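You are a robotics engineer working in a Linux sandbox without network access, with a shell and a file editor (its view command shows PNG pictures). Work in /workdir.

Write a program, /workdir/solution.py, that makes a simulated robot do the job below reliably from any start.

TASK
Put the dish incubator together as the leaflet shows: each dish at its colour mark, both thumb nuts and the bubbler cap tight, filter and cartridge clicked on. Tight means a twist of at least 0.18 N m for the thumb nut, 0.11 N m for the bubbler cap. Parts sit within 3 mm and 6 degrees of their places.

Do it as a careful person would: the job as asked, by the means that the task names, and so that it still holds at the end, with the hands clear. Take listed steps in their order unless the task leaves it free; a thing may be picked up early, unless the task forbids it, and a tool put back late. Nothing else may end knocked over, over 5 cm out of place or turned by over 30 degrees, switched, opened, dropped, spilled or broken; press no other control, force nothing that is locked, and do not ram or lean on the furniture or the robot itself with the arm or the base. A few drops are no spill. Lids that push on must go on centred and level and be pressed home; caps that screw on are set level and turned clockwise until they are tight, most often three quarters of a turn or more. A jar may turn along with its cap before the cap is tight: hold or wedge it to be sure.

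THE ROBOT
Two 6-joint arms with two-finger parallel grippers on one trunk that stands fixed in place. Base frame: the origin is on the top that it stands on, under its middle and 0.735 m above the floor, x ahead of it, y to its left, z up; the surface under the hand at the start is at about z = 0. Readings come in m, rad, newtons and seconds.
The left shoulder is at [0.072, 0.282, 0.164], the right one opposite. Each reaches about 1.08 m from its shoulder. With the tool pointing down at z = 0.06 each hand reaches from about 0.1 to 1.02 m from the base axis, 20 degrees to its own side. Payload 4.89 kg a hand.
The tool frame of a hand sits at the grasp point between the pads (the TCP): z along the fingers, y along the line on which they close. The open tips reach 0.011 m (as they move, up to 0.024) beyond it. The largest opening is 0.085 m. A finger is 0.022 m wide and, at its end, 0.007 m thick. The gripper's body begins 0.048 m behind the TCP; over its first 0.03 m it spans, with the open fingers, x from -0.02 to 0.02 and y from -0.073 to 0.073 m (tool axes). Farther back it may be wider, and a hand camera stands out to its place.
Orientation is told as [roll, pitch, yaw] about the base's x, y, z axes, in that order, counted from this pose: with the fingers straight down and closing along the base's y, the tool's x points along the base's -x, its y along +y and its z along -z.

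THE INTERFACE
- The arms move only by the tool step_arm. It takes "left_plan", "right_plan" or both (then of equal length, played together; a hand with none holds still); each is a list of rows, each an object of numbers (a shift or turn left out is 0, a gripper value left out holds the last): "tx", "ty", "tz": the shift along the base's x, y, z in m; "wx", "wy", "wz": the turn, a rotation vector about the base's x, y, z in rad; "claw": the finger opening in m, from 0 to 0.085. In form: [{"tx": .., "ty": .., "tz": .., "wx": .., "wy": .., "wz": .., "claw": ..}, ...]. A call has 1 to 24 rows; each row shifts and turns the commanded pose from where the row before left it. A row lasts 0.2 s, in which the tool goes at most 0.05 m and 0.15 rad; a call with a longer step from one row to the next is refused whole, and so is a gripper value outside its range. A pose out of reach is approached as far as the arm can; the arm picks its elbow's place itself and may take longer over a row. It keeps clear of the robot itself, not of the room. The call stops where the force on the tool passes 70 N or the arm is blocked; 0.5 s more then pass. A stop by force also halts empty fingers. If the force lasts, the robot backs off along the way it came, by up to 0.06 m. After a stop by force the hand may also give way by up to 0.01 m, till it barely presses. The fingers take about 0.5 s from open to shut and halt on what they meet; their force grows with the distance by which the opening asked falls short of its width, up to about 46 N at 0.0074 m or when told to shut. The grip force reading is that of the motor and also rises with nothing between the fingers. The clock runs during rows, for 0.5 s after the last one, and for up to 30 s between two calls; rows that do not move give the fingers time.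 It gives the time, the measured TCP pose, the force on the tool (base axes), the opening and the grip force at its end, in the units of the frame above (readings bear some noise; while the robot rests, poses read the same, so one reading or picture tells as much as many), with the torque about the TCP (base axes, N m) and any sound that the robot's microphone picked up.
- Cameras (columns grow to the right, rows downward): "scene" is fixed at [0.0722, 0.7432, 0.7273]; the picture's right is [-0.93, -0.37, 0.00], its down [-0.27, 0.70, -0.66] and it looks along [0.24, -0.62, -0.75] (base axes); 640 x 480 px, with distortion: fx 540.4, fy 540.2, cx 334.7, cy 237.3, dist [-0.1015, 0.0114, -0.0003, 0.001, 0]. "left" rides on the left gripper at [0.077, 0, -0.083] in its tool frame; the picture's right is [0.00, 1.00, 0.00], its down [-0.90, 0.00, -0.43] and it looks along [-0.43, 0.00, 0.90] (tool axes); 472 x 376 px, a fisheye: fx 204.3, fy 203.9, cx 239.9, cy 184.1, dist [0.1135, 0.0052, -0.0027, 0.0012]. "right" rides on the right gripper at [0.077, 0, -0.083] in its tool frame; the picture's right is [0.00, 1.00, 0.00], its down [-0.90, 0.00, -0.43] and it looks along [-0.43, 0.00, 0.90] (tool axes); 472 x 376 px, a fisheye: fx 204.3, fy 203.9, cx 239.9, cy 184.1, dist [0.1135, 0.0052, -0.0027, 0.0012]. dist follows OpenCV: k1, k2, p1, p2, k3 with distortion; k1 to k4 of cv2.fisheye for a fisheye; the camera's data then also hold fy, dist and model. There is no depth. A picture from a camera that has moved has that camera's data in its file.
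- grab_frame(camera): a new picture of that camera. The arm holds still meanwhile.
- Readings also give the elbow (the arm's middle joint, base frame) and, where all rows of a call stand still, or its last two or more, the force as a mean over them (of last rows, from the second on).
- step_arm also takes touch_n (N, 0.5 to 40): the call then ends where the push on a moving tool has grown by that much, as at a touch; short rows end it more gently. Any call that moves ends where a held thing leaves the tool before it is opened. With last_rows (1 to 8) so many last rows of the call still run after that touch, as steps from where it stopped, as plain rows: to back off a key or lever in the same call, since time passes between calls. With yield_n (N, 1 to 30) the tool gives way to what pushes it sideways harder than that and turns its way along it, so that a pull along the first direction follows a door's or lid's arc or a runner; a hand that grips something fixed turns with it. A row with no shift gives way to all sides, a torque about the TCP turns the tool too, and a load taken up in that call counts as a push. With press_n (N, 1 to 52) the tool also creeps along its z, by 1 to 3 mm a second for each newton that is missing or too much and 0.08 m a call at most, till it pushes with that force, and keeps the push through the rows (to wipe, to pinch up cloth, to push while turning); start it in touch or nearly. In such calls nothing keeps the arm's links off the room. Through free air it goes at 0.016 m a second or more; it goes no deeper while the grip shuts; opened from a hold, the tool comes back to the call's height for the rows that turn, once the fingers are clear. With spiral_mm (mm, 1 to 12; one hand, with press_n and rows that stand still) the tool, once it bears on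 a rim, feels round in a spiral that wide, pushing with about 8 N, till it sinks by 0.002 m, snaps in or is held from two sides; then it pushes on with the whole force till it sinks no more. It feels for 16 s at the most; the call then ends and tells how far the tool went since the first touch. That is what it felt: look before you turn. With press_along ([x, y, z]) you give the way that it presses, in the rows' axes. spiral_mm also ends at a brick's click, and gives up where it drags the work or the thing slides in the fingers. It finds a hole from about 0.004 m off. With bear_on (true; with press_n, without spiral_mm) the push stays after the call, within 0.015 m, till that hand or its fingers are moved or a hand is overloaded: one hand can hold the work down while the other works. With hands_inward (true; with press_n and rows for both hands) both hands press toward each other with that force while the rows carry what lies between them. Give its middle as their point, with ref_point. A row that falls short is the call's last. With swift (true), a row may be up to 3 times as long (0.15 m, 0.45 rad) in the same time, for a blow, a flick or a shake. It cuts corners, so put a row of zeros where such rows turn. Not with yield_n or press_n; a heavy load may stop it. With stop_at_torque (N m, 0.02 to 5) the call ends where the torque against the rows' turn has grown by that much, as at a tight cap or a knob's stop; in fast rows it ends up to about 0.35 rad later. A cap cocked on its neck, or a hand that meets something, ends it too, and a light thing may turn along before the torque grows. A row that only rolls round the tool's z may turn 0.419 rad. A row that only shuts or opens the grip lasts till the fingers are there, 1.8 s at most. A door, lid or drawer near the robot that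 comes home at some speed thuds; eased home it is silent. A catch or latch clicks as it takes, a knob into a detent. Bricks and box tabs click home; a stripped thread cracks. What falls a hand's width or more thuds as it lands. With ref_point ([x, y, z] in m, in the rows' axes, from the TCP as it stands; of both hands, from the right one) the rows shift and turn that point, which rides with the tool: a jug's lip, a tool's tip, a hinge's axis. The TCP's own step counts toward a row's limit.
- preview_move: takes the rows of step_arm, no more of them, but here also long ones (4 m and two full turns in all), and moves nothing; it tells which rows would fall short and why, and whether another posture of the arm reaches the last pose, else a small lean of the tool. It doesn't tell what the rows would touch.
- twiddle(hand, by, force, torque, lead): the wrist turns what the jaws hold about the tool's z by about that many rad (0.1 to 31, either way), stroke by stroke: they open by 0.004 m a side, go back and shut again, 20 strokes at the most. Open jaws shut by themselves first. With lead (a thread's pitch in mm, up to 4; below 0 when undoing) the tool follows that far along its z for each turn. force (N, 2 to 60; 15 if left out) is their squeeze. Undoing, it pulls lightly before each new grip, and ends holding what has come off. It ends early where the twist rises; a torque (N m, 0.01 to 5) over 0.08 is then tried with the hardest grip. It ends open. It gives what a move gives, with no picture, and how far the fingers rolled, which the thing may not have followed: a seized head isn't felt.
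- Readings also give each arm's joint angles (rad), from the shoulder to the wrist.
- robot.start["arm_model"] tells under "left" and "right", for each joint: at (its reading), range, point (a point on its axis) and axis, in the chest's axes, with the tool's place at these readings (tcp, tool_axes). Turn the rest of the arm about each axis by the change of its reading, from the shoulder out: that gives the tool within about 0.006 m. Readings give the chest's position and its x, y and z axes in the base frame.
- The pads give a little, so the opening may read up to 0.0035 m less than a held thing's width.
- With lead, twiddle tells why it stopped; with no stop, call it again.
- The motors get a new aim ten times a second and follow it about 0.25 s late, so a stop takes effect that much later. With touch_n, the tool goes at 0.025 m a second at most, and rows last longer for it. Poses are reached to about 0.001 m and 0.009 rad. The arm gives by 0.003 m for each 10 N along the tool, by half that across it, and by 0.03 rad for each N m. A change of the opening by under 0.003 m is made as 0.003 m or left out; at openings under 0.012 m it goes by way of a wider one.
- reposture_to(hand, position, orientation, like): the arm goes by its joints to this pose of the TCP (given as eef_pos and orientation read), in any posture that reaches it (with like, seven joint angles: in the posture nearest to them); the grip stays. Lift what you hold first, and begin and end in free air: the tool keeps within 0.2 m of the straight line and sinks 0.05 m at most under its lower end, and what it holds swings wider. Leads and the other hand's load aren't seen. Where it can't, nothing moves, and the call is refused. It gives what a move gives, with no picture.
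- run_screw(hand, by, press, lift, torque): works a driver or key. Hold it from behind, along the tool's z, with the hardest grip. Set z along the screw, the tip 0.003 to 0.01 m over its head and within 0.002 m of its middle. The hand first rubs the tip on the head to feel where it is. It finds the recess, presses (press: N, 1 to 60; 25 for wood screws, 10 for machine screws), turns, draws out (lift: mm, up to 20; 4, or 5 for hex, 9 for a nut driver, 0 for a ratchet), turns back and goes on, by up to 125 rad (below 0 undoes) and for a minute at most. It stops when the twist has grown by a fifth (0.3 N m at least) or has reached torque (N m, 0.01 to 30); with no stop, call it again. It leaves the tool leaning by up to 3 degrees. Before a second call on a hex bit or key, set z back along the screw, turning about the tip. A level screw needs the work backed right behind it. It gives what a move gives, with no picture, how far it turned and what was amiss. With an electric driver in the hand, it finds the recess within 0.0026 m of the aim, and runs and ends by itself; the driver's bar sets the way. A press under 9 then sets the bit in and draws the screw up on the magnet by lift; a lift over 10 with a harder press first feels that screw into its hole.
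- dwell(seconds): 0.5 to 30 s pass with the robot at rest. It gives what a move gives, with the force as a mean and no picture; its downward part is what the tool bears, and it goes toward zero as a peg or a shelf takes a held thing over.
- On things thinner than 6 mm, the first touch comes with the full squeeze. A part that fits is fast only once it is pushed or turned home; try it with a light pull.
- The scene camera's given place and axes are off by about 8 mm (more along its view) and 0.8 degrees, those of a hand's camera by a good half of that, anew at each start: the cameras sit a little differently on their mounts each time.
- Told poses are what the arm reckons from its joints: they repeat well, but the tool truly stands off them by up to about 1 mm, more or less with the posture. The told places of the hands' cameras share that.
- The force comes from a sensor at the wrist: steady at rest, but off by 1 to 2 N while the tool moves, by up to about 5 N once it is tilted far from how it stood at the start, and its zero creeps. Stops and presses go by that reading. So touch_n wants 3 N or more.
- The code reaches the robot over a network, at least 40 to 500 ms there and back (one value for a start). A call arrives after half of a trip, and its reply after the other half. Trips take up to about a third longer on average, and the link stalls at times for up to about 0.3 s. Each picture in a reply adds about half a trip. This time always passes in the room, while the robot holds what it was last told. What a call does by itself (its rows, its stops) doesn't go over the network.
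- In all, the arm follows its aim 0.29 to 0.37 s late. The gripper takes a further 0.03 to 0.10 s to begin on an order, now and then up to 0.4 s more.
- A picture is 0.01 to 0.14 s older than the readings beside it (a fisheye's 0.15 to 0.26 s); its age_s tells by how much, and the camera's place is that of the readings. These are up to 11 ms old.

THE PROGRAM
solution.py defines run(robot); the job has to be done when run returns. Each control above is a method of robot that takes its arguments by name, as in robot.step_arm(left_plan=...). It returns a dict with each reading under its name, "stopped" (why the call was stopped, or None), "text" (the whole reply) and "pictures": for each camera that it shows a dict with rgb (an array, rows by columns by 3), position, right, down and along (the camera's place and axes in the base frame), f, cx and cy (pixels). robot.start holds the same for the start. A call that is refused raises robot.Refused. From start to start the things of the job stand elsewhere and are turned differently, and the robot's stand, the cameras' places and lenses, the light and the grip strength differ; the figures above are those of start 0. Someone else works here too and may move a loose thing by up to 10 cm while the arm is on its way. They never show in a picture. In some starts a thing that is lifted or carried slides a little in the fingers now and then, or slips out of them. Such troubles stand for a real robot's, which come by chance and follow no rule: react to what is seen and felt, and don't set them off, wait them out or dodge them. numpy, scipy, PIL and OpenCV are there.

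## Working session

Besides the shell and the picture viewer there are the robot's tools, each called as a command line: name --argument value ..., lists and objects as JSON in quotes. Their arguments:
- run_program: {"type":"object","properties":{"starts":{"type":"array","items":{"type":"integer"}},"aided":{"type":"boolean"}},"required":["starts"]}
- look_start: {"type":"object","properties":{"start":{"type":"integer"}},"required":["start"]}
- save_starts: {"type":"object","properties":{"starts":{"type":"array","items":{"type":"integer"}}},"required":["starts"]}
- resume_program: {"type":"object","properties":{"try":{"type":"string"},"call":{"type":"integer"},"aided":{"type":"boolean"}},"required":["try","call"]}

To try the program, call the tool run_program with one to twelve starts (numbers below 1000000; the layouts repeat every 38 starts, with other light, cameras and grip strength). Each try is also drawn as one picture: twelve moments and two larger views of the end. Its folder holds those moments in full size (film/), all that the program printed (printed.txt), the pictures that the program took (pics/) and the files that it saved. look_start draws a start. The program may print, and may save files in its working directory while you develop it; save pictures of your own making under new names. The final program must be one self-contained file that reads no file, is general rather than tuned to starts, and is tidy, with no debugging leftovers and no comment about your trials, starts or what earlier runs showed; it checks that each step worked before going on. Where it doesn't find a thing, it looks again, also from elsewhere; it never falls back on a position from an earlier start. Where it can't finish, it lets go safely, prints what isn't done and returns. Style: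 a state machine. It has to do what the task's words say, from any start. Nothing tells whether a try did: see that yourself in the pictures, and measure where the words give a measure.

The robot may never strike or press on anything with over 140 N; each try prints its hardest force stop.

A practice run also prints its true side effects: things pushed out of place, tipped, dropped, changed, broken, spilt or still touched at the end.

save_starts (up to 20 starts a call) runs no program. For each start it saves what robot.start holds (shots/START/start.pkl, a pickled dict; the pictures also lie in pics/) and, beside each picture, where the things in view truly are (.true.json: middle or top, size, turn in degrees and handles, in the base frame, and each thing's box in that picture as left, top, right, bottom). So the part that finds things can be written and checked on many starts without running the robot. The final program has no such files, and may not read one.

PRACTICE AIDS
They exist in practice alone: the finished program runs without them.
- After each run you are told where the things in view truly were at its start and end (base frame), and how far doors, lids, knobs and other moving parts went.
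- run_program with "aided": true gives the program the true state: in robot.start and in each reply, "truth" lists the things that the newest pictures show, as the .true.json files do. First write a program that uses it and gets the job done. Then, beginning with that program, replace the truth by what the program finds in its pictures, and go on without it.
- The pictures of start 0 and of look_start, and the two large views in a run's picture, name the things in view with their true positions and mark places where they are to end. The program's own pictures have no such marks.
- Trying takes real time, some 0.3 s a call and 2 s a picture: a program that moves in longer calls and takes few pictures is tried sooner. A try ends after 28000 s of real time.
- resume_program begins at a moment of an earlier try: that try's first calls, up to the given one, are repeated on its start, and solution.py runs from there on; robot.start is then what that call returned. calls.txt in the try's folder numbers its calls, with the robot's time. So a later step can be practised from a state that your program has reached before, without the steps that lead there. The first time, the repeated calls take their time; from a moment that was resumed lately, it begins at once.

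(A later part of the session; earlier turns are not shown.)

```bash
cd /workdir && head -c 29000 src/p7_job.py
```

```text
# ---------------------------------------------------------------- the job

MOST_TROUBLES = 12
MOST_SLIDE = 16 * MM
LOOK_TURNS = np.array([0, 40, -40, 80, -80, 120, -120]) * DEG
TAPS = np.vstack([radius * MM * circle(count) for radius, count in [(0, 1), (1.7, 6), (0.6, 2), (3.3, 9), (0.9, 3)]])
LOOKOUTS = list(itertools.product((60, 190, -70), (0, -200, 200, -380, 380, -540, 540)))


@dataclass(eq=False)
class Step:
    """One picture of the leaflet. Sizes are in mm, on the incubator.

    The part comes to rest loose above its final height, and is then screwed down (pitch, twist),
    clicked on, or left as it is. On its way to that rest it meets what guides it at the height
    entry, and rim is the lowest height at which it can stick. The carrier is the step that it rests
    on, and covered are the steps that cannot be put right after it.
    """

    part: Part
    place: tuple
    height: float = 0
    loose: float = 0
    entry: float = 0
    rim: float = 0
    yaw: float = 0
    carrier: "Step" = None
    covered: tuple = ()
    pitch: float = 0
    twist: float = 0
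    item: Item = None
    turns: float = 0
    done: bool = False

    @property
    def guided(self):
        """Whether the part goes on a stud, a nipple or into a socket, which sets its place."""
        return self.entry > 5

    def sunk(self):
        """How far the part has been screwed down."""
        return min(self.turns * self.pitch, self.loose) * MM

    def nominal(self, world):
        return world.on_base(self.place, self.height * MM, self.yaw)

    def final(self, world):
        """Where the part belongs, given where the part under it has come to stand."""
        goal = self.nominal(world)
        if self.carrier:
            goal = self.carrier.item.pose @ inverse(self.carrier.nominal(world)) @ goal
        return goal

    def rest(self, world):
        return shifted(self.final(world), self.loose * MM * Z)


def leaflet_steps(marks):
    plates = {place[1]: Step(PLATE, place, entry=4, rim=13, yaw=90 * DEG) for place in PLATE_PLACES}
    dishes = [Step(DISHES[colour], (np.sign(x) * WELL_OFFSET, y), WELL_FLOOR, entry=4, rim=4, carrier=plates[y])
              for colour, (x, y) in marks.items()]
    cover = Step(COVER, (0, 50), entry=18, rim=16, covered=(*plates.values(), *dishes))
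    nuts = [Step(NUT, place, 38, loose=6, entry=10, rim=9, pitch=1, twist=0.3) for place in STUD_PLACES]
    bottle = Step(BOTTLE, SOCKET_PLACE, entry=18, rim=16)
    cap = Step(CAP, SOCKET_PLACE, 20, loose=9, entry=39, rim=4, carrier=bottle, pitch=3, twist=0.22)
    return [*cover.covered, cover, *nuts, bottle, cap,
            Step(FILTER, SOCKET_PLACE, 73, loose=1, entry=8, rim=8, carrier=cap),
            Step(CARTRIDGE, NIPPLE_PLACE, loose=5, entry=6, rim=6)]


class Job:
    """The state machine. Each state is a method that returns the next one."""

    def __init__(self, robot):
        self.link = Link(robot)
        self.arms = [Arm(self.link, side) for side in ("left", "right")]
        self.world = World(self.arms)
        self.eyes = Eyes(self.world)
        self.arm, self.steps, self.step, self.grasp = self.arms[0], [], None, None
        self.holding, self.last_seen, self.in_doubt = False, {}, ()
        self.troubles = collections.Counter()

    def run(self):
        state = self.survey
        while state:
            try:
                state = state()
            except Trouble as trouble:
                print(f"{self.step.part.name if self.step else 'survey'}: {trouble}")
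                self.troubles[self.step] += 1
                state = self.recover if self.troubles[self.step] < MOST_TROUBLES else self.give_up

    # ------------------------------------------------------------ moves shared by the states

    def park(self, arm):
        if length((arm.pose - arm.rest)[:3, 3]) > 10 * MM:
            above = shifted(arm.pose, max(0, 0.42 - arm.pose[2, 3]) * Z)
            way = self.world.base is not None and self.world.route(arm, arm.pose, arm.rest, arm.opening)
            arm.follow(way or line(arm.pose, above) + arm.sweep(above, arm.rest))

    def travel(self, arm, way, opening=None):
        """Take this arm along a free way, with the other one out of the way."""
        if not way:
            raise Trouble(f"there is no free way for the {arm.side} hand")
        self.park(self.world.other(arm))
        self.arm = arm
        if opening:
            arm.set_fingers(min(opening, arm.opening))
        arm.follow(way)
        if opening:
            arm.set_fingers(opening)

    def hover(self, arm, stance):
        above = shifted(stance.tool, HOVER * Z)
        self.travel(arm, self.world.route(arm, arm.pose, above, min(stance.opening, arm.opening)), stance.opening)

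    def go_over(self, arm, point, yaws, heights):
        """Bring the arm's camera over a point. Returns whether that could be done."""
        self.park(self.world.other(arm))
        way = self.world.vantage(arm, point, yaws, heights)
        if not way or not arm.reaches(way):
            return False
        self.travel(arm, way, WIDE_OPEN)
        return True

    def look_at(self, point, heights, side=0):
        """Look at a point from above with whichever arm can, from another side at each new try."""
        for arm in sorted(self.arms, key=lambda arm: (arm is not self.arm) * 0.15 + length(arm.shoulder - point)):
            yaws = arm.pan(rigid(point, DOWN)) + np.roll(LOOK_TURNS, -self.troubles[self.step] - side)
            if self.go_over(arm, point, yaws, heights):
                return self.eyes.look(arm)
        return None

    def arms_in_turn(self):
        return [self.arm, self.world.other(self.arm)]

    def can_do(self, grasp):
        """Whether there is a way to the grasp's stances, and the arm can follow it."""
        arm, world = grasp.arm, self.world
        there = [arm.pose] if self.holding else world.route(arm, arm.pose, grasp.pick.tool, grasp.pick.opening)
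        onward = there and world.route(arm, there[-1], grasp.place.tool, grasp.handle.width, grasp)
        if not onward:
            return False
        self.park(world.other(arm))
        return arm.reaches(there + onward)

    def let_go(self):
        grasp = self.grasp
        grasp.item.pose = grasp.arm.pose @ grasp.hold
        grasp.item.seen_in(None)
        grasp.arm.ease_off()
        grasp.arm.set_fingers(grasp.place.opening)
        self.holding = False
        grasp.arm.rise()

    def stand_over(self, item):
        """Bring a hand, upright, over a seated item."""
        for arm in self.arms_in_turn():
            self.grasp = Grasp(arm, item, item.part.handle, item.part.handle.hold())
            self.grasp.pick = self.world.best_stance(self.grasp, item.pose)
            if self.grasp.pick:
                return self.hover(arm, self.grasp.pick)
        raise Trouble("neither hand can stand over it")

    def take_again(self):
        """Come down round the step's seated item. Returns the tool's pose there."""
        if not np.allclose(self.arm.pose, shifted(self.grasp.pick.tool, HOVER * Z), atol=0.015):
            self.stand_over(self.step.item)
        grasp = self.grasp
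        tool = grasp.item.part.likest(grasp.item.pose, grasp.pick.tool @ grasp.hold) @ inverse(grasp.hold)
        self.arm.move(shifted(tool, 0.75 * HOVER * Z))
        self.arm.lower(tool)
        return tool

    def leave(self, tool):
        """Open the fingers, and go back to where the hand stood over this pose."""
        arm = self.arm
        arm.ease_off()
        arm.set_fingers(self.grasp.pick.opening)
        arm.rise()
        arm.follow(arm.sweep(arm.pose, shifted(tool, HOVER * Z), elbow_room=0))

    def tries(self):
        """Try to get the held item in, at its place and round it. Yields how high it stands each time."""
        step, arm, tool = self.step, self.grasp.arm, self.grasp.place.tool
        for offset in TAPS:
            arm.move(shifted(tool, offset + (arm.pose - tool)[2, 3] * Z))
            if not arm.feel(shifted(tool, offset - 5 * MM * Z)):
                raise Trouble("nothing bears it at its place")
            yield (arm.pose - tool)[2, 3]
            pushes = [{}] if offset.any() else [{}, {"spiral_mm": 5}]
            for options in pushes if step.guided else ():
                arm.press(9, 4, **options)
                yield (arm.pose - tool)[2, 3]
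            arm.ease_off()
            arm.rise((step.rim + 3) * MM)

    def sits_right(self, step, view):
        """Whether the view shows the step's item in its place; if so, its pose is corrected."""
        item, before = step.item, step.item.pose
        if not view or not self.eyes.settle(item, view, on_the_flat(3 * MM, 5 * DEG)):
            return False
        shift, swing = item.part.apart(item.pose, shifted(step.rest(self.world), -step.sunk() * Z))
        right = shift < (4.5 if step.guided else 2.3) * MM and swing < (8 if step.guided else 4) * DEG
        item.pose = before if not right else midway(before, item.pose) if step.guided or step.done else item.pose
        return right

    def undo(self, step):
        """Count the step's item as loose again, and so what rests on it."""
        for each in self.steps:
            if each.item and step in (each, each.carrier):
                each.item.seated = False
                each.item, each.done = None, False

    def forget(self, item):
        self.last_seen[item.part] = item.key
        self.world.items = [each for each in self.world.items if each is not item]

    # ------------------------------------------------------------ states

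    def survey(self):
        """Find the incubator, learn the cameras' errors on it, and list the parts."""
        world, eyes = self.world, self.eyes
        for arm in self.arms:
            self.park(arm)
        views = [arm.picture(world.other(arm)) for arm in self.arms]
        world.base = world.bench = eyes.find_base(views)
        if world.base is None:
            raise Trouble("the incubator is not in sight")
        wide = []
        for arm in self.arms:
            facing = heading(world.base)
            if self.go_over(arm, world.on_base((60, -200 * arm.mirror))[:3, 3], facing + LOOK_TURNS / 2, (0.3, 0.36)):
                wide.append(arm.picture(world.other(arm)))
            near = [arm.picture(world.other(arm)) for side in np.array([-55, 20, 95]) * DEG * arm.mirror
                    if self.go_over(arm, carry(world.base, MAT.centre), facing + side + LOOK_TURNS / 3, (0.14, 0.18))]
            if len(near) < 2 or not eyes.calibrate(near):
                raise Trouble(f"the {arm.side} camera did not get a clear look at the incubator")
        for view in views + wide:
            view.recalibrate()
        eyes.find_bench(wide + views)
        eyes.search(wide)
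        self.steps = leaflet_steps(eyes.marks)
        return self.choose

    def choose(self):
        """Take up the first step that is not done."""
        step = next((step for step in self.steps if not step.done), None)
        if step is None:
            return self.finish
        if step is not self.step:
            self.step, self.in_doubt = step, step.covered
        if step.item:
            return self.check
        return self.inspect if self.world.loose(step.part) else self.seek

    def seek(self):
        """Look round for the step's part, beginning where it was last seen."""
        part, world = self.step.part, self.world
        points = [world.on_base(place)[:3, 3] for place in LOOKOUTS]
        if part in self.last_seen:
            points = sorted([self.last_seen[part], *points], key=lambda point: length(point - self.last_seen[part]))
        for point in points:
            if self.look_at(point, (0.22, 0.28, 0.34)) and world.loose(part):
                return self.choose
        self.troubles[self.step] += 3
        raise Trouble("it was not found")

    def inspect(self):
        """Look at the part from straight above."""
        item = self.world.loose(self.step.part)[0]
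        self.last_seen[item.part] = item.key
        view = self.look_at(carry(item.pose, item.part.middle), (0.14, 0.17, 0.2))
        items = self.world.loose(item.part)
        if not items:
            raise Trouble("it is no longer where it was seen")
        if view and item in items:
            item.seen_in(view)
        return self.plan

    def plan(self):
        """Choose an item and a grasp: straight to its place, or else to a spot from which that works."""
        items, goal = self.world.loose(self.step.part), self.step.rest(self.world)
        self.grasp = next(filter(self.can_do, self.world.ways(items, goal, self.arms_in_turn())), None)
        if self.grasp is None:
            self.forget(items[0])
            raise Trouble("neither hand can take it")
        return self.review if self.in_doubt and not self.grasp.aside else self.approach

    def review(self):
        """Look whether the parts that this step builds on are still in their places."""
        steps, self.in_doubt = self.in_doubt, ()
        for side in (0, 3, 4):
            view = self.look_at(np.mean([step.item.key for step in steps], axis=0), (0.17, 0.2, 0.24), side)
            steps = [step for step in steps if not self.sits_right(step, view)]
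            if not steps:
                return self.choose
        for step in steps:
            self.undo(step)
        raise Trouble(f"the {steps[0].part.name} has left its place")

    def approach(self):
        """Stand over the item, look again, and aim at where it is now."""
        grasp, world = self.grasp, self.world
        arm, part, expected = grasp.arm, grasp.item.part, grasp.pick.tool @ grasp.hold
        self.last_seen[part] = grasp.item.key
        self.hover(arm, grasp.pick)
        views = [grasp.item.view] * int(grasp.item.distance < NEAR) + [self.eyes.look(arm)]
        item = min(world.loose(part), key=lambda item: part.apart(item.pose, expected)[0], default=None)
        if item is None or part.apart(item.pose, expected)[0] > (70 if part is BOTTLE else 20) * MM:
            raise Trouble("it is no longer where it was seen")
        if not (self.eyes.refine(item, views) or self.eyes.refine(item, views[-1:])):
            self.forget(item)
            raise Trouble("it cannot be made out from above")
        grasp.item, (shift, swing) = item, part.apart(item.pose, expected)
        stance = shift < 15 * MM and swing < 20 * DEG and world.stance(grasp, part.likest(item.pose, expected))
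        if not stance:
            raise Trouble("it lies otherwise than it seemed")
        grasp.pick = stance
        return self.grip

    def grip(self):
        """Come down round the item and close the fingers on it."""
        grasp = self.grasp
        arm, item = grasp.arm, grasp.item
        arm.move(shifted(grasp.pick.tool, 0.75 * HOVER * Z))
        arm.set_fingers(grasp.pick.opening)
        try:
            arm.lower(grasp.pick.tool)
        except Trouble:
            self.world.bumps.append(grasp.pick.tool)
            raise
        arm.set_fingers(grasp.handle.shut)
        if not arm.holds(grasp.handle):
            self.forget(item)
            raise Trouble("the fingers did not close on it")
        self.holding, self.link.sounds = True, ""
        return self.put_aside if grasp.aside else self.deliver

    def deliver(self):
        """Carry the item over its place, and look at the place from there."""
        grasp, step, world = self.grasp, self.step, self.world
        arm, item = grasp.arm, grasp.item
        above = shifted(grasp.place.tool, (step.entry + 25) * MM * Z)
        self.travel(arm, world.route(arm, arm.pose, above, grasp.handle.width, grasp))
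        item.pose = arm.pose @ grasp.hold
        view = self.eyes.look(arm, item)
        if step.carrier:
            under, before = step.carrier.item, step.carrier.item.pose
            self.eyes.settle(under, view, on_the_flat(1 * MM, 1 * DEG), LEAST_MERIT)
            under.pose = midway(before, under.pose)
        tool = item.part.likest(step.rest(world), grasp.place.tool @ grasp.hold) @ inverse(grasp.hold)
        grasp.place.tool, moved = tool, length((tool - grasp.place.tool)[:2, 3])
        if moved > 15 * MM:
            raise Trouble("its place has moved")
        return self.seat

    def seat(self):
        """Lower the item by feel until it rests in its place, and let go.

        It may have slid down in the fingers, so a touch well under the highest one counts as well.
        """
        grasp, step = self.grasp, self.step
        highest = step.rim * MM
        grasp.arm.move(shifted(grasp.place.tool, (step.entry + 20) * MM * Z))
        for height in self.tries():
            highest = max(highest, height)
            if not grasp.arm.holds(grasp.handle):
                raise Trouble("it slipped out of the fingers")
            if height < min(highest - step.rim / 2 * MM, MOST_SLIDE):
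                break
        else:
            raise Trouble("it does not go in")
        self.let_go()
        step.item, step.turns, grasp.item.seated = grasp.item, 0, True
        rest = step.rest(self.world)
        step.item.pose = shifted(rest, (step.item.pose - rest)[:3, 3] * (0.5, 0.5, 0))
        return self.check

    def put_aside(self):
        """Set the item down on the spot that its grasp names."""
        grasp = self.grasp
        arm, above = grasp.arm, shifted(grasp.place.tool, grasp.margin * Z)
        self.travel(arm, self.world.route(arm, arm.pose, above, grasp.handle.width, grasp))
        arm.feel(shifted(grasp.place.tool, -6 * MM * Z))
        self.let_go()
        return self.choose

    def check(self):
        """Look from above whether the item has come to rest in its place."""
        step, item = self.step, self.step.item
        if step.loose or length(yaw_and_lean(self.arm.pose)[1]) > 20 * DEG:
            self.stand_over(item)
        views = (self.look_at(item.key, (0.2, 0.24), side) if side else self.eyes.look(self.arm) for side in (0, 3, 4))
        if not any(self.sits_right(step, view) for view in views):
            self.undo(step)
            raise Trouble("it does not sit right")
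        step.done = not step.loose
        return self.choose if step.done else self.screw if step.pitch else self.click

    def screw(self):
        """Turn a nut or the cap clockwise until it takes the twist."""
        step, tool = self.step, self.take_again()
        arm, due, tight = self.arm, step.loose / step.pitch, False
        while not tight and step.turns < due + 3:
            arm.shift_to((step.item.pose @ inverse(self.grasp.hold))[:3, 3])
            reply = self.link.call("twiddle", hand=arm.side, by=3 * np.pi, torque=step.twist, lead=step.pitch)
            before, tight = step.sunk(), "torque asked" in str(reply["stopped"])
            step.turns += max(reply["fingers rolled"] / (2 * np.pi), 0.2)
            step.item.pose = shifted(step.item.pose, (before - step.sunk()) * Z)
        self.leave(tool)
        if not tight:
            self.undo(step)
            raise Trouble("it did not get tight")
        step.done = True
        return self.choose

    def click(self):
        """Push the filter or the cartridge down, harder and harder, until it is heard to snap on."""
        step, tool = self.step, self.take_again()
        self.arm.set_fingers(step.part.handle.shut)
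        for force in (20, 32, 43, 52):
            self.arm.press(force, 10)
            if "snap" in self.link.sounds:
                break
        self.leave(tool)
        if "snap" not in self.link.sounds:
            self.undo(step)
            raise Trouble("it did not click")
        step.item.pose = shifted(step.item.pose, -step.loose * MM * Z)
        step.done = True
        return self.choose

    def recover(self):
        """Get the hand empty and clear, so that the step can begin again."""
        arm, grasp = self.arm, self.grasp
        if not self.steps:
            return self.survey
        carrier = self.step.carrier
        self.in_doubt = self.step.covered or ([carrier] if carrier and self.holding and not carrier.loose else ())
        if self.holding and not arm.holds(grasp.handle):
            self.holding = False
            grasp.item.pose = arm.pose @ grasp.hold
            self.forget(grasp.item)
        if self.holding:
            grasp.item.pose = grasp.pick.tool @ grasp.hold
            if not any(map(self.can_do, self.world.asides(grasp.item, [grasp], None))):
                grasp.place = grasp.pick
            return self.put_aside
        if arm.opening < self.step.part.handle.width + 4 * MM:
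            arm.set_fingers(self.step.part.handle.width + 10 * MM)
        if not self.world.is_free(arm, arm.pose, arm.opening):
            arm.rise()
        if arm.links(arm.pose)[2] < 0:
            self.park(arm)
        return self.choose

    def give_up(self):
        """Set down what the hand still holds, right where it is."""
        with contextlib.suppress(Trouble):
            if self.holding:
                self.arm.feel(shifted(self.arm.pose, -self.arm.pose[2, 3] * Z), step=3 * MM)
                self.let_go()
        return self.finish

    def finish(self):
        """Take the hands clear and tell what is left undone."""
        for arm in self.arms_in_turn():
            with contextlib.suppress(Trouble):
                self.park(arm)
        undone = [step.part.name for step in self.steps if not step.done] if self.steps else ["everything"]
        print("Not done: " + ", ".join(undone) if undone else "All done.")


def run(robot):
    Job(robot).run()
```

```bash
cd /workdir && cat src/p1_shapes.py src/p2_models.py
```

```text
"""Put the dish incubator together, in the leaflet's order.

Every part is a small model of boxes and cylinders. The same models are fitted to the
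hand cameras' pictures and are used to plan grasps and paths that touch nothing else.
Poses are 4 x 4 matrices in the robot's base frame; lengths are in metres.
"""
import collections
import contextlib
import copy
import functools
import itertools
from dataclasses import dataclass

import cv2
import numpy as np
from scipy.optimize import linprog
from scipy.spatial.transform import Rotation

MM = 0.001
DEG = np.pi / 180
X, Y, Z = np.eye(3)


# ---------------------------------------------------------------- poses

def turn(vector):
    return Rotation.from_rotvec(vector).as_matrix()


def rotvec(matrix):
    return Rotation.from_matrix(matrix).as_rotvec()


def rigid(position=(0, 0, 0), rotation=np.eye(3)):
    pose = np.eye(4)
    pose[:3, :3], pose[:3, 3] = rotation, position
    return pose


def inverse(pose):
    return rigid(-pose[:3, 3] @ pose[:3, :3], pose[:3, :3].T)


def carry(pose, points):
    return np.asarray(points) @ pose[:3, :3].T + pose[:3, 3]


def shifted(pose, shift):
    return rigid(pose[:3, 3] + shift, pose[:3, :3])


def midway(first, second):
    return rigid((first + second)[:3, 3] / 2, second[:3, :3])


def length(vectors):
    return np.sqrt(np.einsum("...i,...i", vectors, vectors))


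def unit(vectors):
    return vectors / (length(vectors)[..., None] + 1e-12)


def wrap(angle, period=2 * np.pi):
    return (angle + period / 2) % period - period / 2


def angle_between(a, b):
    return np.arccos(np.clip(a @ b, -1, 1))


def shortest_turn(a, b):
    """The rotation vector that takes unit vector a to unit vector b."""
    return unit(np.cross(a, b)) * angle_between(a, b)


def level_across(axis):
    """A rotation whose z is this axis and whose x is level."""
    across = unit(np.cross(Z, axis))
    return np.array([across, np.cross(axis, across), axis]).T


def heading(pose):
    return np.arctan2(pose[1, 0], pose[0, 0])


def tilt(pose):
    return angle_between(pose[:3, 2], Z)


def circle(count):
    angles = (np.arange(count) + 0.5) * 2 * np.pi / count
    return np.c_[np.cos(angles), np.sin(angles), np.zeros(count)]


def spread(half, spacing):
    """Evenly spaced points inside -half..half."""
    count = max(1, round(2 * half / spacing))
    return ((np.arange(count) + 0.5) / count * 2 - 1) * half


# ---------------------------------------------------------------- shapes

class Solid:
    """An upright cylinder (size: its radius) or box (size: two half widths), given in mm.

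    holes lists round openings in its end faces as (radius, y, +1 top or -1 bottom).
    sheen is how much lighter it may look where it mirrors a lamp.
    """

    def __init__(self, paint, size, low, high, at=(0, 0), holes=(), sheen=0.0):
        self.paint, self.sheen = paint, sheen
        self.round = np.isscalar(size)
        self.half = np.array([*np.broadcast_to(size, 2), (high - low) / 2]) * MM
        self.centre = np.array([*at, (low + high) / 2]) * MM
        self.holes = [(radius * MM, y * MM, side) for radius, y, side in holes]
        self.rims = None

    def moved(self, centre):
        twin = copy.copy(self)
        twin.centre = centre
        return twin

    def distance(self, points):
        offset = np.abs(points - self.centre)
        if self.round:
            gaps = np.stack([length(offset[..., :2]) - self.half[0], offset[..., 2] - self.half[2]], -1)
        else:
            gaps = offset - self.half
        return length(np.maximum(gaps, 0)) + np.minimum(gaps.max(-1), 0)

    def hides(self, points, eye):
        """Which points have this solid between them and the eye."""
        start, ray = eye - self.centre, points - eye + 1e-9
        near, far = (-self.half - start) / ray, (self.half - start) / ray
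        enter, leave = np.minimum(near, far).max(1), np.maximum(near, far).min(1)
        if self.round:
            a, b, c = (ray[:, :2] ** 2).sum(1), ray[:, :2] @ start[:2], start[:2] @ start[:2] - self.half[0] ** 2
            root = np.sqrt(np.maximum(b * b - a * c, 0))
            enter, leave = np.maximum(enter, (-b - root) / a), np.minimum(leave, (-b + root) / a)
        return np.maximum(enter, 0) < np.minimum(leave, 1)

    def skin(self, spacing):
        """Points on the surface, and their normals."""
        points, normals = [], []
        for axis, side in itertools.product([2] if self.round else range(3), (-1, 1)):
            ranges = [[side * h] if i == axis else spread(h, spacing) for i, h in enumerate(self.half)]
            face = np.array(list(itertools.product(*ranges)))
            if self.round:
                face = face[length(face[:, :2]) < self.half[0]]
            for radius, y, hole_side in self.holes:
                if axis == 2 and side == hole_side:
                    face = face[length(face[:, :2] - (0, y)) > radius]
            points.append(face)
            normals.append(np.tile(side * np.eye(3)[axis], (len(face), 1)))
        if self.round:
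            radial = circle(max(8, round(2 * np.pi * self.half[0] / spacing)))
            for height in spread(self.half[2], spacing):
                points.append(radial * self.half[0] + height * Z)
                normals.append(radial)
        return np.vstack(points) + self.centre, np.vstack(normals)

    def sharp_edges(self):
        """Rows of (point, normal of one face, normal of the other, is a hole's rim)."""
        rows = []
        spacing = np.clip(self.half.max() / 7, 2 * MM, 4 * MM)

        def ring(radius, y, side, hole):
            for radial in circle(max(8, round(2 * np.pi * radius / spacing))):
                point = radial * radius + (0, y, side * self.half[2])
                rows.append([*point, *side * Z, *(-radial if hole else radial), hole])

        for radius, y, side in self.holes:
            ring(radius, y, side, True)
        if self.round:
            for side in (-1, 1):
                ring(self.half[0], 0, side, False)
        else:
            for (i, j, k), a, b in itertools.product([(2, 0, 1), (2, 1, 0), (0, 1, 2)], (-1, 1), (-1, 1)):
                first, second = a * np.eye(3)[i], b * np.eye(3)[j]
                for along in spread(self.half[k] * 0.85, spacing):
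                    rows.append([*(first + second) * self.half + along * np.eye(3)[k], *first, *second, False])
        return np.array(rows)

    def edges(self, eye):
        """Edge points facing the eye: place, tangent, outward way, is a crease, is a hole's rim."""
        if self.rims is None:
            self.rims = self.sharp_edges()
        points, first, second, hole = self.rims[:, :3], self.rims[:, 3:6], self.rims[:, 6:9], self.rims[:, 9] > 0
        eye = eye - self.centre
        sees_first, sees_second = ((eye - points) * first).sum(1) > 0, ((eye - points) * second).sum(1) > 0
        seen = sees_first | (sees_second & ~hole)
        crease = sees_first & sees_second & ~hole
        outward = np.where((hole | crease)[:, None], second, first + second)
        rows = np.c_[points, np.cross(first, second), outward, crease, hole][seen]
        if self.round and length(eye[:2]) > 1.5 * self.half[0]:
            for side in (-1, 1):
                radial = turn(side * np.arccos(self.half[0] / length(eye[:2])) * Z) @ unit(eye * (1, 1, 0))
                line = [[*radial * self.half[0] + height * Z, *Z, *radial, False, False]
                        for height in spread(self.half[2], 2 * MM)]
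                rows = np.vstack([rows, line])
        rows[:, :3] += self.centre
        return rows


class Thing:
    """Solids that belong together, in a frame at the middle of their underside."""

    def __init__(self, solids):
        self.solids = solids
        self.middle = np.mean([solid.centre for solid in solids], axis=0)
        self.bound = max(length(np.abs(solid.centre - self.middle) + solid.half) for solid in solids)

    def distance(self, points):
        return np.min([solid.distance(points) for solid in self.solids], axis=0)


class Handle:
    """Where a part is taken, given in mm.

    width: its size between the fingers. height: where they take it when it stands, and bite: how
    far their tips go past that. lying: the height at which they take it when it lies, if it can.
    """

    def __init__(self, width, height, bite, lying=0, fragile=False):
        self.width, self.height, self.bite, self.lying = width * MM, height * MM, bite * MM, lying * MM
        self.shut = self.width - 4 * MM if fragile else 0.0

    def hold(self, lean=0.0, tipped=0.0, slide=0.0):
        """The part's pose in the frame of a tool that takes it across its x, leaning off its axis."""
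        if tipped < 30 * DEG:
            height, bite, slant = self.height, self.bite, abs(lean)
        else:
            height, bite, slant = self.lying or self.height, max(self.width / 2 - 3 * MM, 8 * MM), abs(tipped - abs(lean))
        depth = min((bite - PAD_HALF_WIDTH * np.sin(slant)) / np.cos(slant), 14 * MM)
        axes = turn(lean * X) @ np.array([Y, X, -Z]).T
        return inverse(rigid((height + slide) * Z + (depth - tip_reach(self.width)) * axes[:, 2], axes))

    def variants(self, tipped):
        """The leans and slides at which a part that is tipped by this angle may be lifted."""
        if tipped < 30 * DEG:
            return itertools.product(np.arange(0, 46, 15) * DEG, (0, 2 * MM))
        return itertools.product(tipped + np.arange(-45, 46, 15) * DEG, (0, 5 * MM, -5 * MM))


class Ends(Handle):
    """The two ends of a lying part, as a handle."""

    def __init__(self, width, bite):
        super().__init__(width, width / 2, bite)

    def hold(self, lean=0.0, tipped=0.0, slide=0.0):
        way = np.copysign(1, lean)
        return inverse(rigid(self.height * Z + (self.bite - tip_reach(self.width)) * Y, np.array([-way * X, way * Z, Y]).T))

    def variants(self, tipped):
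        return [(90 * DEG, 0)]


class Part(Thing):
    """A loose part of the kit. Its first solid is the one that is looked for in pictures.

    sides: how many turns about its axis look alike (0: round). heart: the paint at its middle.
    spares: further handles, by which it can be moved while it lies.
    """

    def __init__(self, name, solids, handle, sides=0, unseen=(), heart=None, spares=()):
        super().__init__([*solids, *unseen])
        self.name, self.shown, self.handle, self.spares, self.sides = name, solids, handle, spares, sides
        self.heart, self.can_lie = heart or solids[0].paint, handle.lying > 0
        self.skins = [solid.skin(max(4 * MM, solid.half.max() / 6)) for solid in self.solids]
        self.skin = np.vstack([points for points, _ in self.skins])

    def handles(self, tipped):
        return [self.handle, *self.spares] if tipped > 30 * DEG else [self.handle]

    def likest(self, pose, model):
        """Of the poses in which the part looks as it does at pose, the nearest to model."""
        between = inverse(pose) @ model
        twist = np.arctan2(between[1, 0] - between[0, 1], between[0, 0] + between[1, 1])
        if self.sides:
            twist -= wrap(twist, 2 * np.pi / self.sides)
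        return pose @ rigid(rotation=turn(twist * Z))

    def apart(self, first, second):
        """The distance and the angle between two poses of the part."""
        first, key = self.likest(first, second), self.shown[0].centre
        return length(carry(first, key) - carry(second, key)), length(rotvec(first[:3, :3] @ second[:3, :3].T))


COLOURS = ("red", "green", "blue", "yellow")
PLATE = Part("dish plate", [Solid("yellow", (28, 52), 0, 13, holes=[(18.6, 26, 1), (18.6, -26, 1)])],
             Handle(56, 7, 4.5), sides=2)
DISHES = {colour: Part(colour + " dish", [Solid(colour, 18, 7, 14, holes=[(11, 0, 1)])],
                       Handle(37, 10.5, 4, fragile=True), unseen=[Solid("glass", 17.5, 0, 7)], heart="glass")
          for colour in COLOURS}
COVER = Part("cover", [Solid("blue", (5.2, 25.2), 38, 57.6)],
             Handle(12, 49, 6.5), sides=2, unseen=[Solid("glass", (62, 81), 0, 38)])
NUT = Part("thumb nut", [Solid("black", 12.7, 4, 14, holes=[(3, 0, 1)], sheen=0.26), Solid("black", 7, 0, 4)],
           Handle(25.4, 9, 5, lying=8))
BOTTLE = Part("bottle", [Solid("white", 12, 54, 68, holes=[(8, 0, 1)]), Solid("glass", (17.1, 17.1), 0, 53.5),
                         Solid("water", (15.2, 15.2), 2.5, 34.5)],
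              Handle(34, 42, 10, lying=38), sides=4, spares=[Handle(34, 18, 10), Ends(68, 11)])
CAP = Part("bubbler cap", [Solid("blue", 17, 35, 53), Solid("white", 4, 53, 63), Solid("white", 2.8, 0, 35)],
           Handle(34, 44, 7, lying=44), spares=[Handle(5.6, 19, 8), Ends(63, 11)])
FILTER = Part("gas filter", [Solid("yellow", 15, 12, 20), Solid("white", 3, 20, 32)],
              Handle(30, 16, 6, lying=16), unseen=[Solid("white", 7, 0, 12)])
CARTRIDGE = Part("cartridge", [Solid("black", 12.9, 12, 50), Solid("green", 12.8, 50, 58),
                               Solid("white", 13, 0, 12, holes=[(4.3, 0, -1)])],
                 Handle(26, 45, 12, lying=41), spares=[Handle(26, 20, 12), Ends(58, 9)])
KIT = [PLATE, PLATE, *DISHES.values(), COVER, NUT, NUT, BOTTLE, CAP, FILTER, CARTRIDGE]

# The incubator's frame lies on its top face: x toward the leaflet, y to the left. Sizes in mm.
BOARD_TOP, BASE_TOP = 8 * MM, 48 * MM
TUBE_PLAY = 3 * MM  # under the tube of a cap that hangs in the holder
PLATE_PLACES = [(0, 93), (0, 7)]
MARK_PLACES = [(69, 93), (69, 7), (-69, 93), (-69, 7)]
STUD_PLACES = [(44, 50), (-44, 50)]
SOCKET_PLACE, NIPPLE_PLACE, HOLDER_PLACE = (30, -92), (-40, -100), (132, -322)
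WELL_OFFSET, WELL_FLOOR = 26, 9
MAT = Solid("mat", (63.9, 82.9), -0.02, 0, (0, 50))
RING = Solid("white", 13.6, -0.02, 0, NIPPLE_PLACE)
BOARD = Solid("board", (155, 380), -48, -40, (72, -2))
HOUSING = Solid("white", (76, 140), -40, -0.1, (0, -2))
HOLDER = Solid("white", 16, -40, -2, HOLDER_PLACE, holes=[(4, 0, 1)])
SOCKET = Solid("white", (22.5, 22.5), 0, 18, SOCKET_PLACE)
STUDS = [Solid("white", 3, 0, 54, place) for place in STUD_PLACES]
PINS = [Solid("white", 4, -40, -31, place) for place in [(100, -257), (33, -324), (-33, -324)]]
TABLE = Solid("white", (2000, 2000), -148, -48)
BENCH = Thing([TABLE, BOARD])
WALLS = Thing([Solid("white", (50, 2000), -50, 1500, (505, 0)), Solid("white", (2000, 50), -50, 1500, (0, -720))])
BASE = Thing([HOUSING, SOCKET, *STUDS, Solid("white", 4, 0, 10, NIPPLE_PLACE)])
FIXTURES = [Thing([HOLDER]), Thing(PINS)]
LEAFLET = Thing([Solid("white", (30, 212), 0, 300, (30, 0))])
LEAFLET_POSE = rigid((245 * MM, 0, -BASE_TOP), turn(27 * DEG * Y))
MAST = Thing([Solid("black", 60, 0, 220)])


# ---------------------------------------------------------------- the hand

WIDE_OPEN = 0.085
DOWN = np.diag([-1.0, 1.0, -1.0])
LENS = np.array([0.077, 0, -0.083])
PAD_HALF_WIDTH = 11 * MM
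WRIST_SOLIDS = [Solid("hand", 39, -145, -85), Solid("hand", (19, 18), -113, -76, (82, 0)),
                Solid("hand", (20, 8), -122, -96, (52, 0)), Solid("hand", (15, 20), -114, -76, (-44, 0))]


def tip_reach(opening):
    """How far the finger tips stand beyond the TCP."""
    return np.sqrt(0.0575 ** 2 - (opening / 2 - 0.0056) ** 2) - 0.033


def finger_solids(opening):
    half, tip = opening / 2 / MM, tip_reach(opening) / MM
    solids = [Solid("hand", (20, max(63, half + 31)), -100, min(-48, tip - 62))]
    for side in (-1, 1):
        solids += [Solid("hand", (11.5, 4), tip - 40, tip, (0, side * (half + 4))),
                   Solid("hand", (14, 9), tip - 48, tip - 36, (0, side * (half + 9))),
                   Solid("hand", (19, 16), tip - 64, tip - 45, (0, side * (half + 15)))]
    return solids


@functools.lru_cache(maxsize=None)
def hand_points(opening):
    """Points on the hand's surface, in the tool's frame."""
    solids = finger_solids(opening) + WRIST_SOLIDS
    points = [solid.skin(np.clip(solid.half.min(), 6 * MM, 12 * MM))[0] for solid in solids]
    corners = np.array(list(itertools.product((-1, 1), repeat=3)))
    return np.vstack(points + [solid.centre + corners * solid.half for solid in solids if not solid.round])


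def attitude(yaw, lean=np.zeros(3)):
    """The tool pointing down, turned by yaw and then leaned by a level rotation vector."""
    return turn(lean) @ turn(yaw * Z) @ DOWN


def yaw_and_lean(tool):
    lean = shortest_turn(-Z, tool[:3, 2])
    return heading(turn(-lean) @ tool[:3, :3] @ DOWN), lean
```

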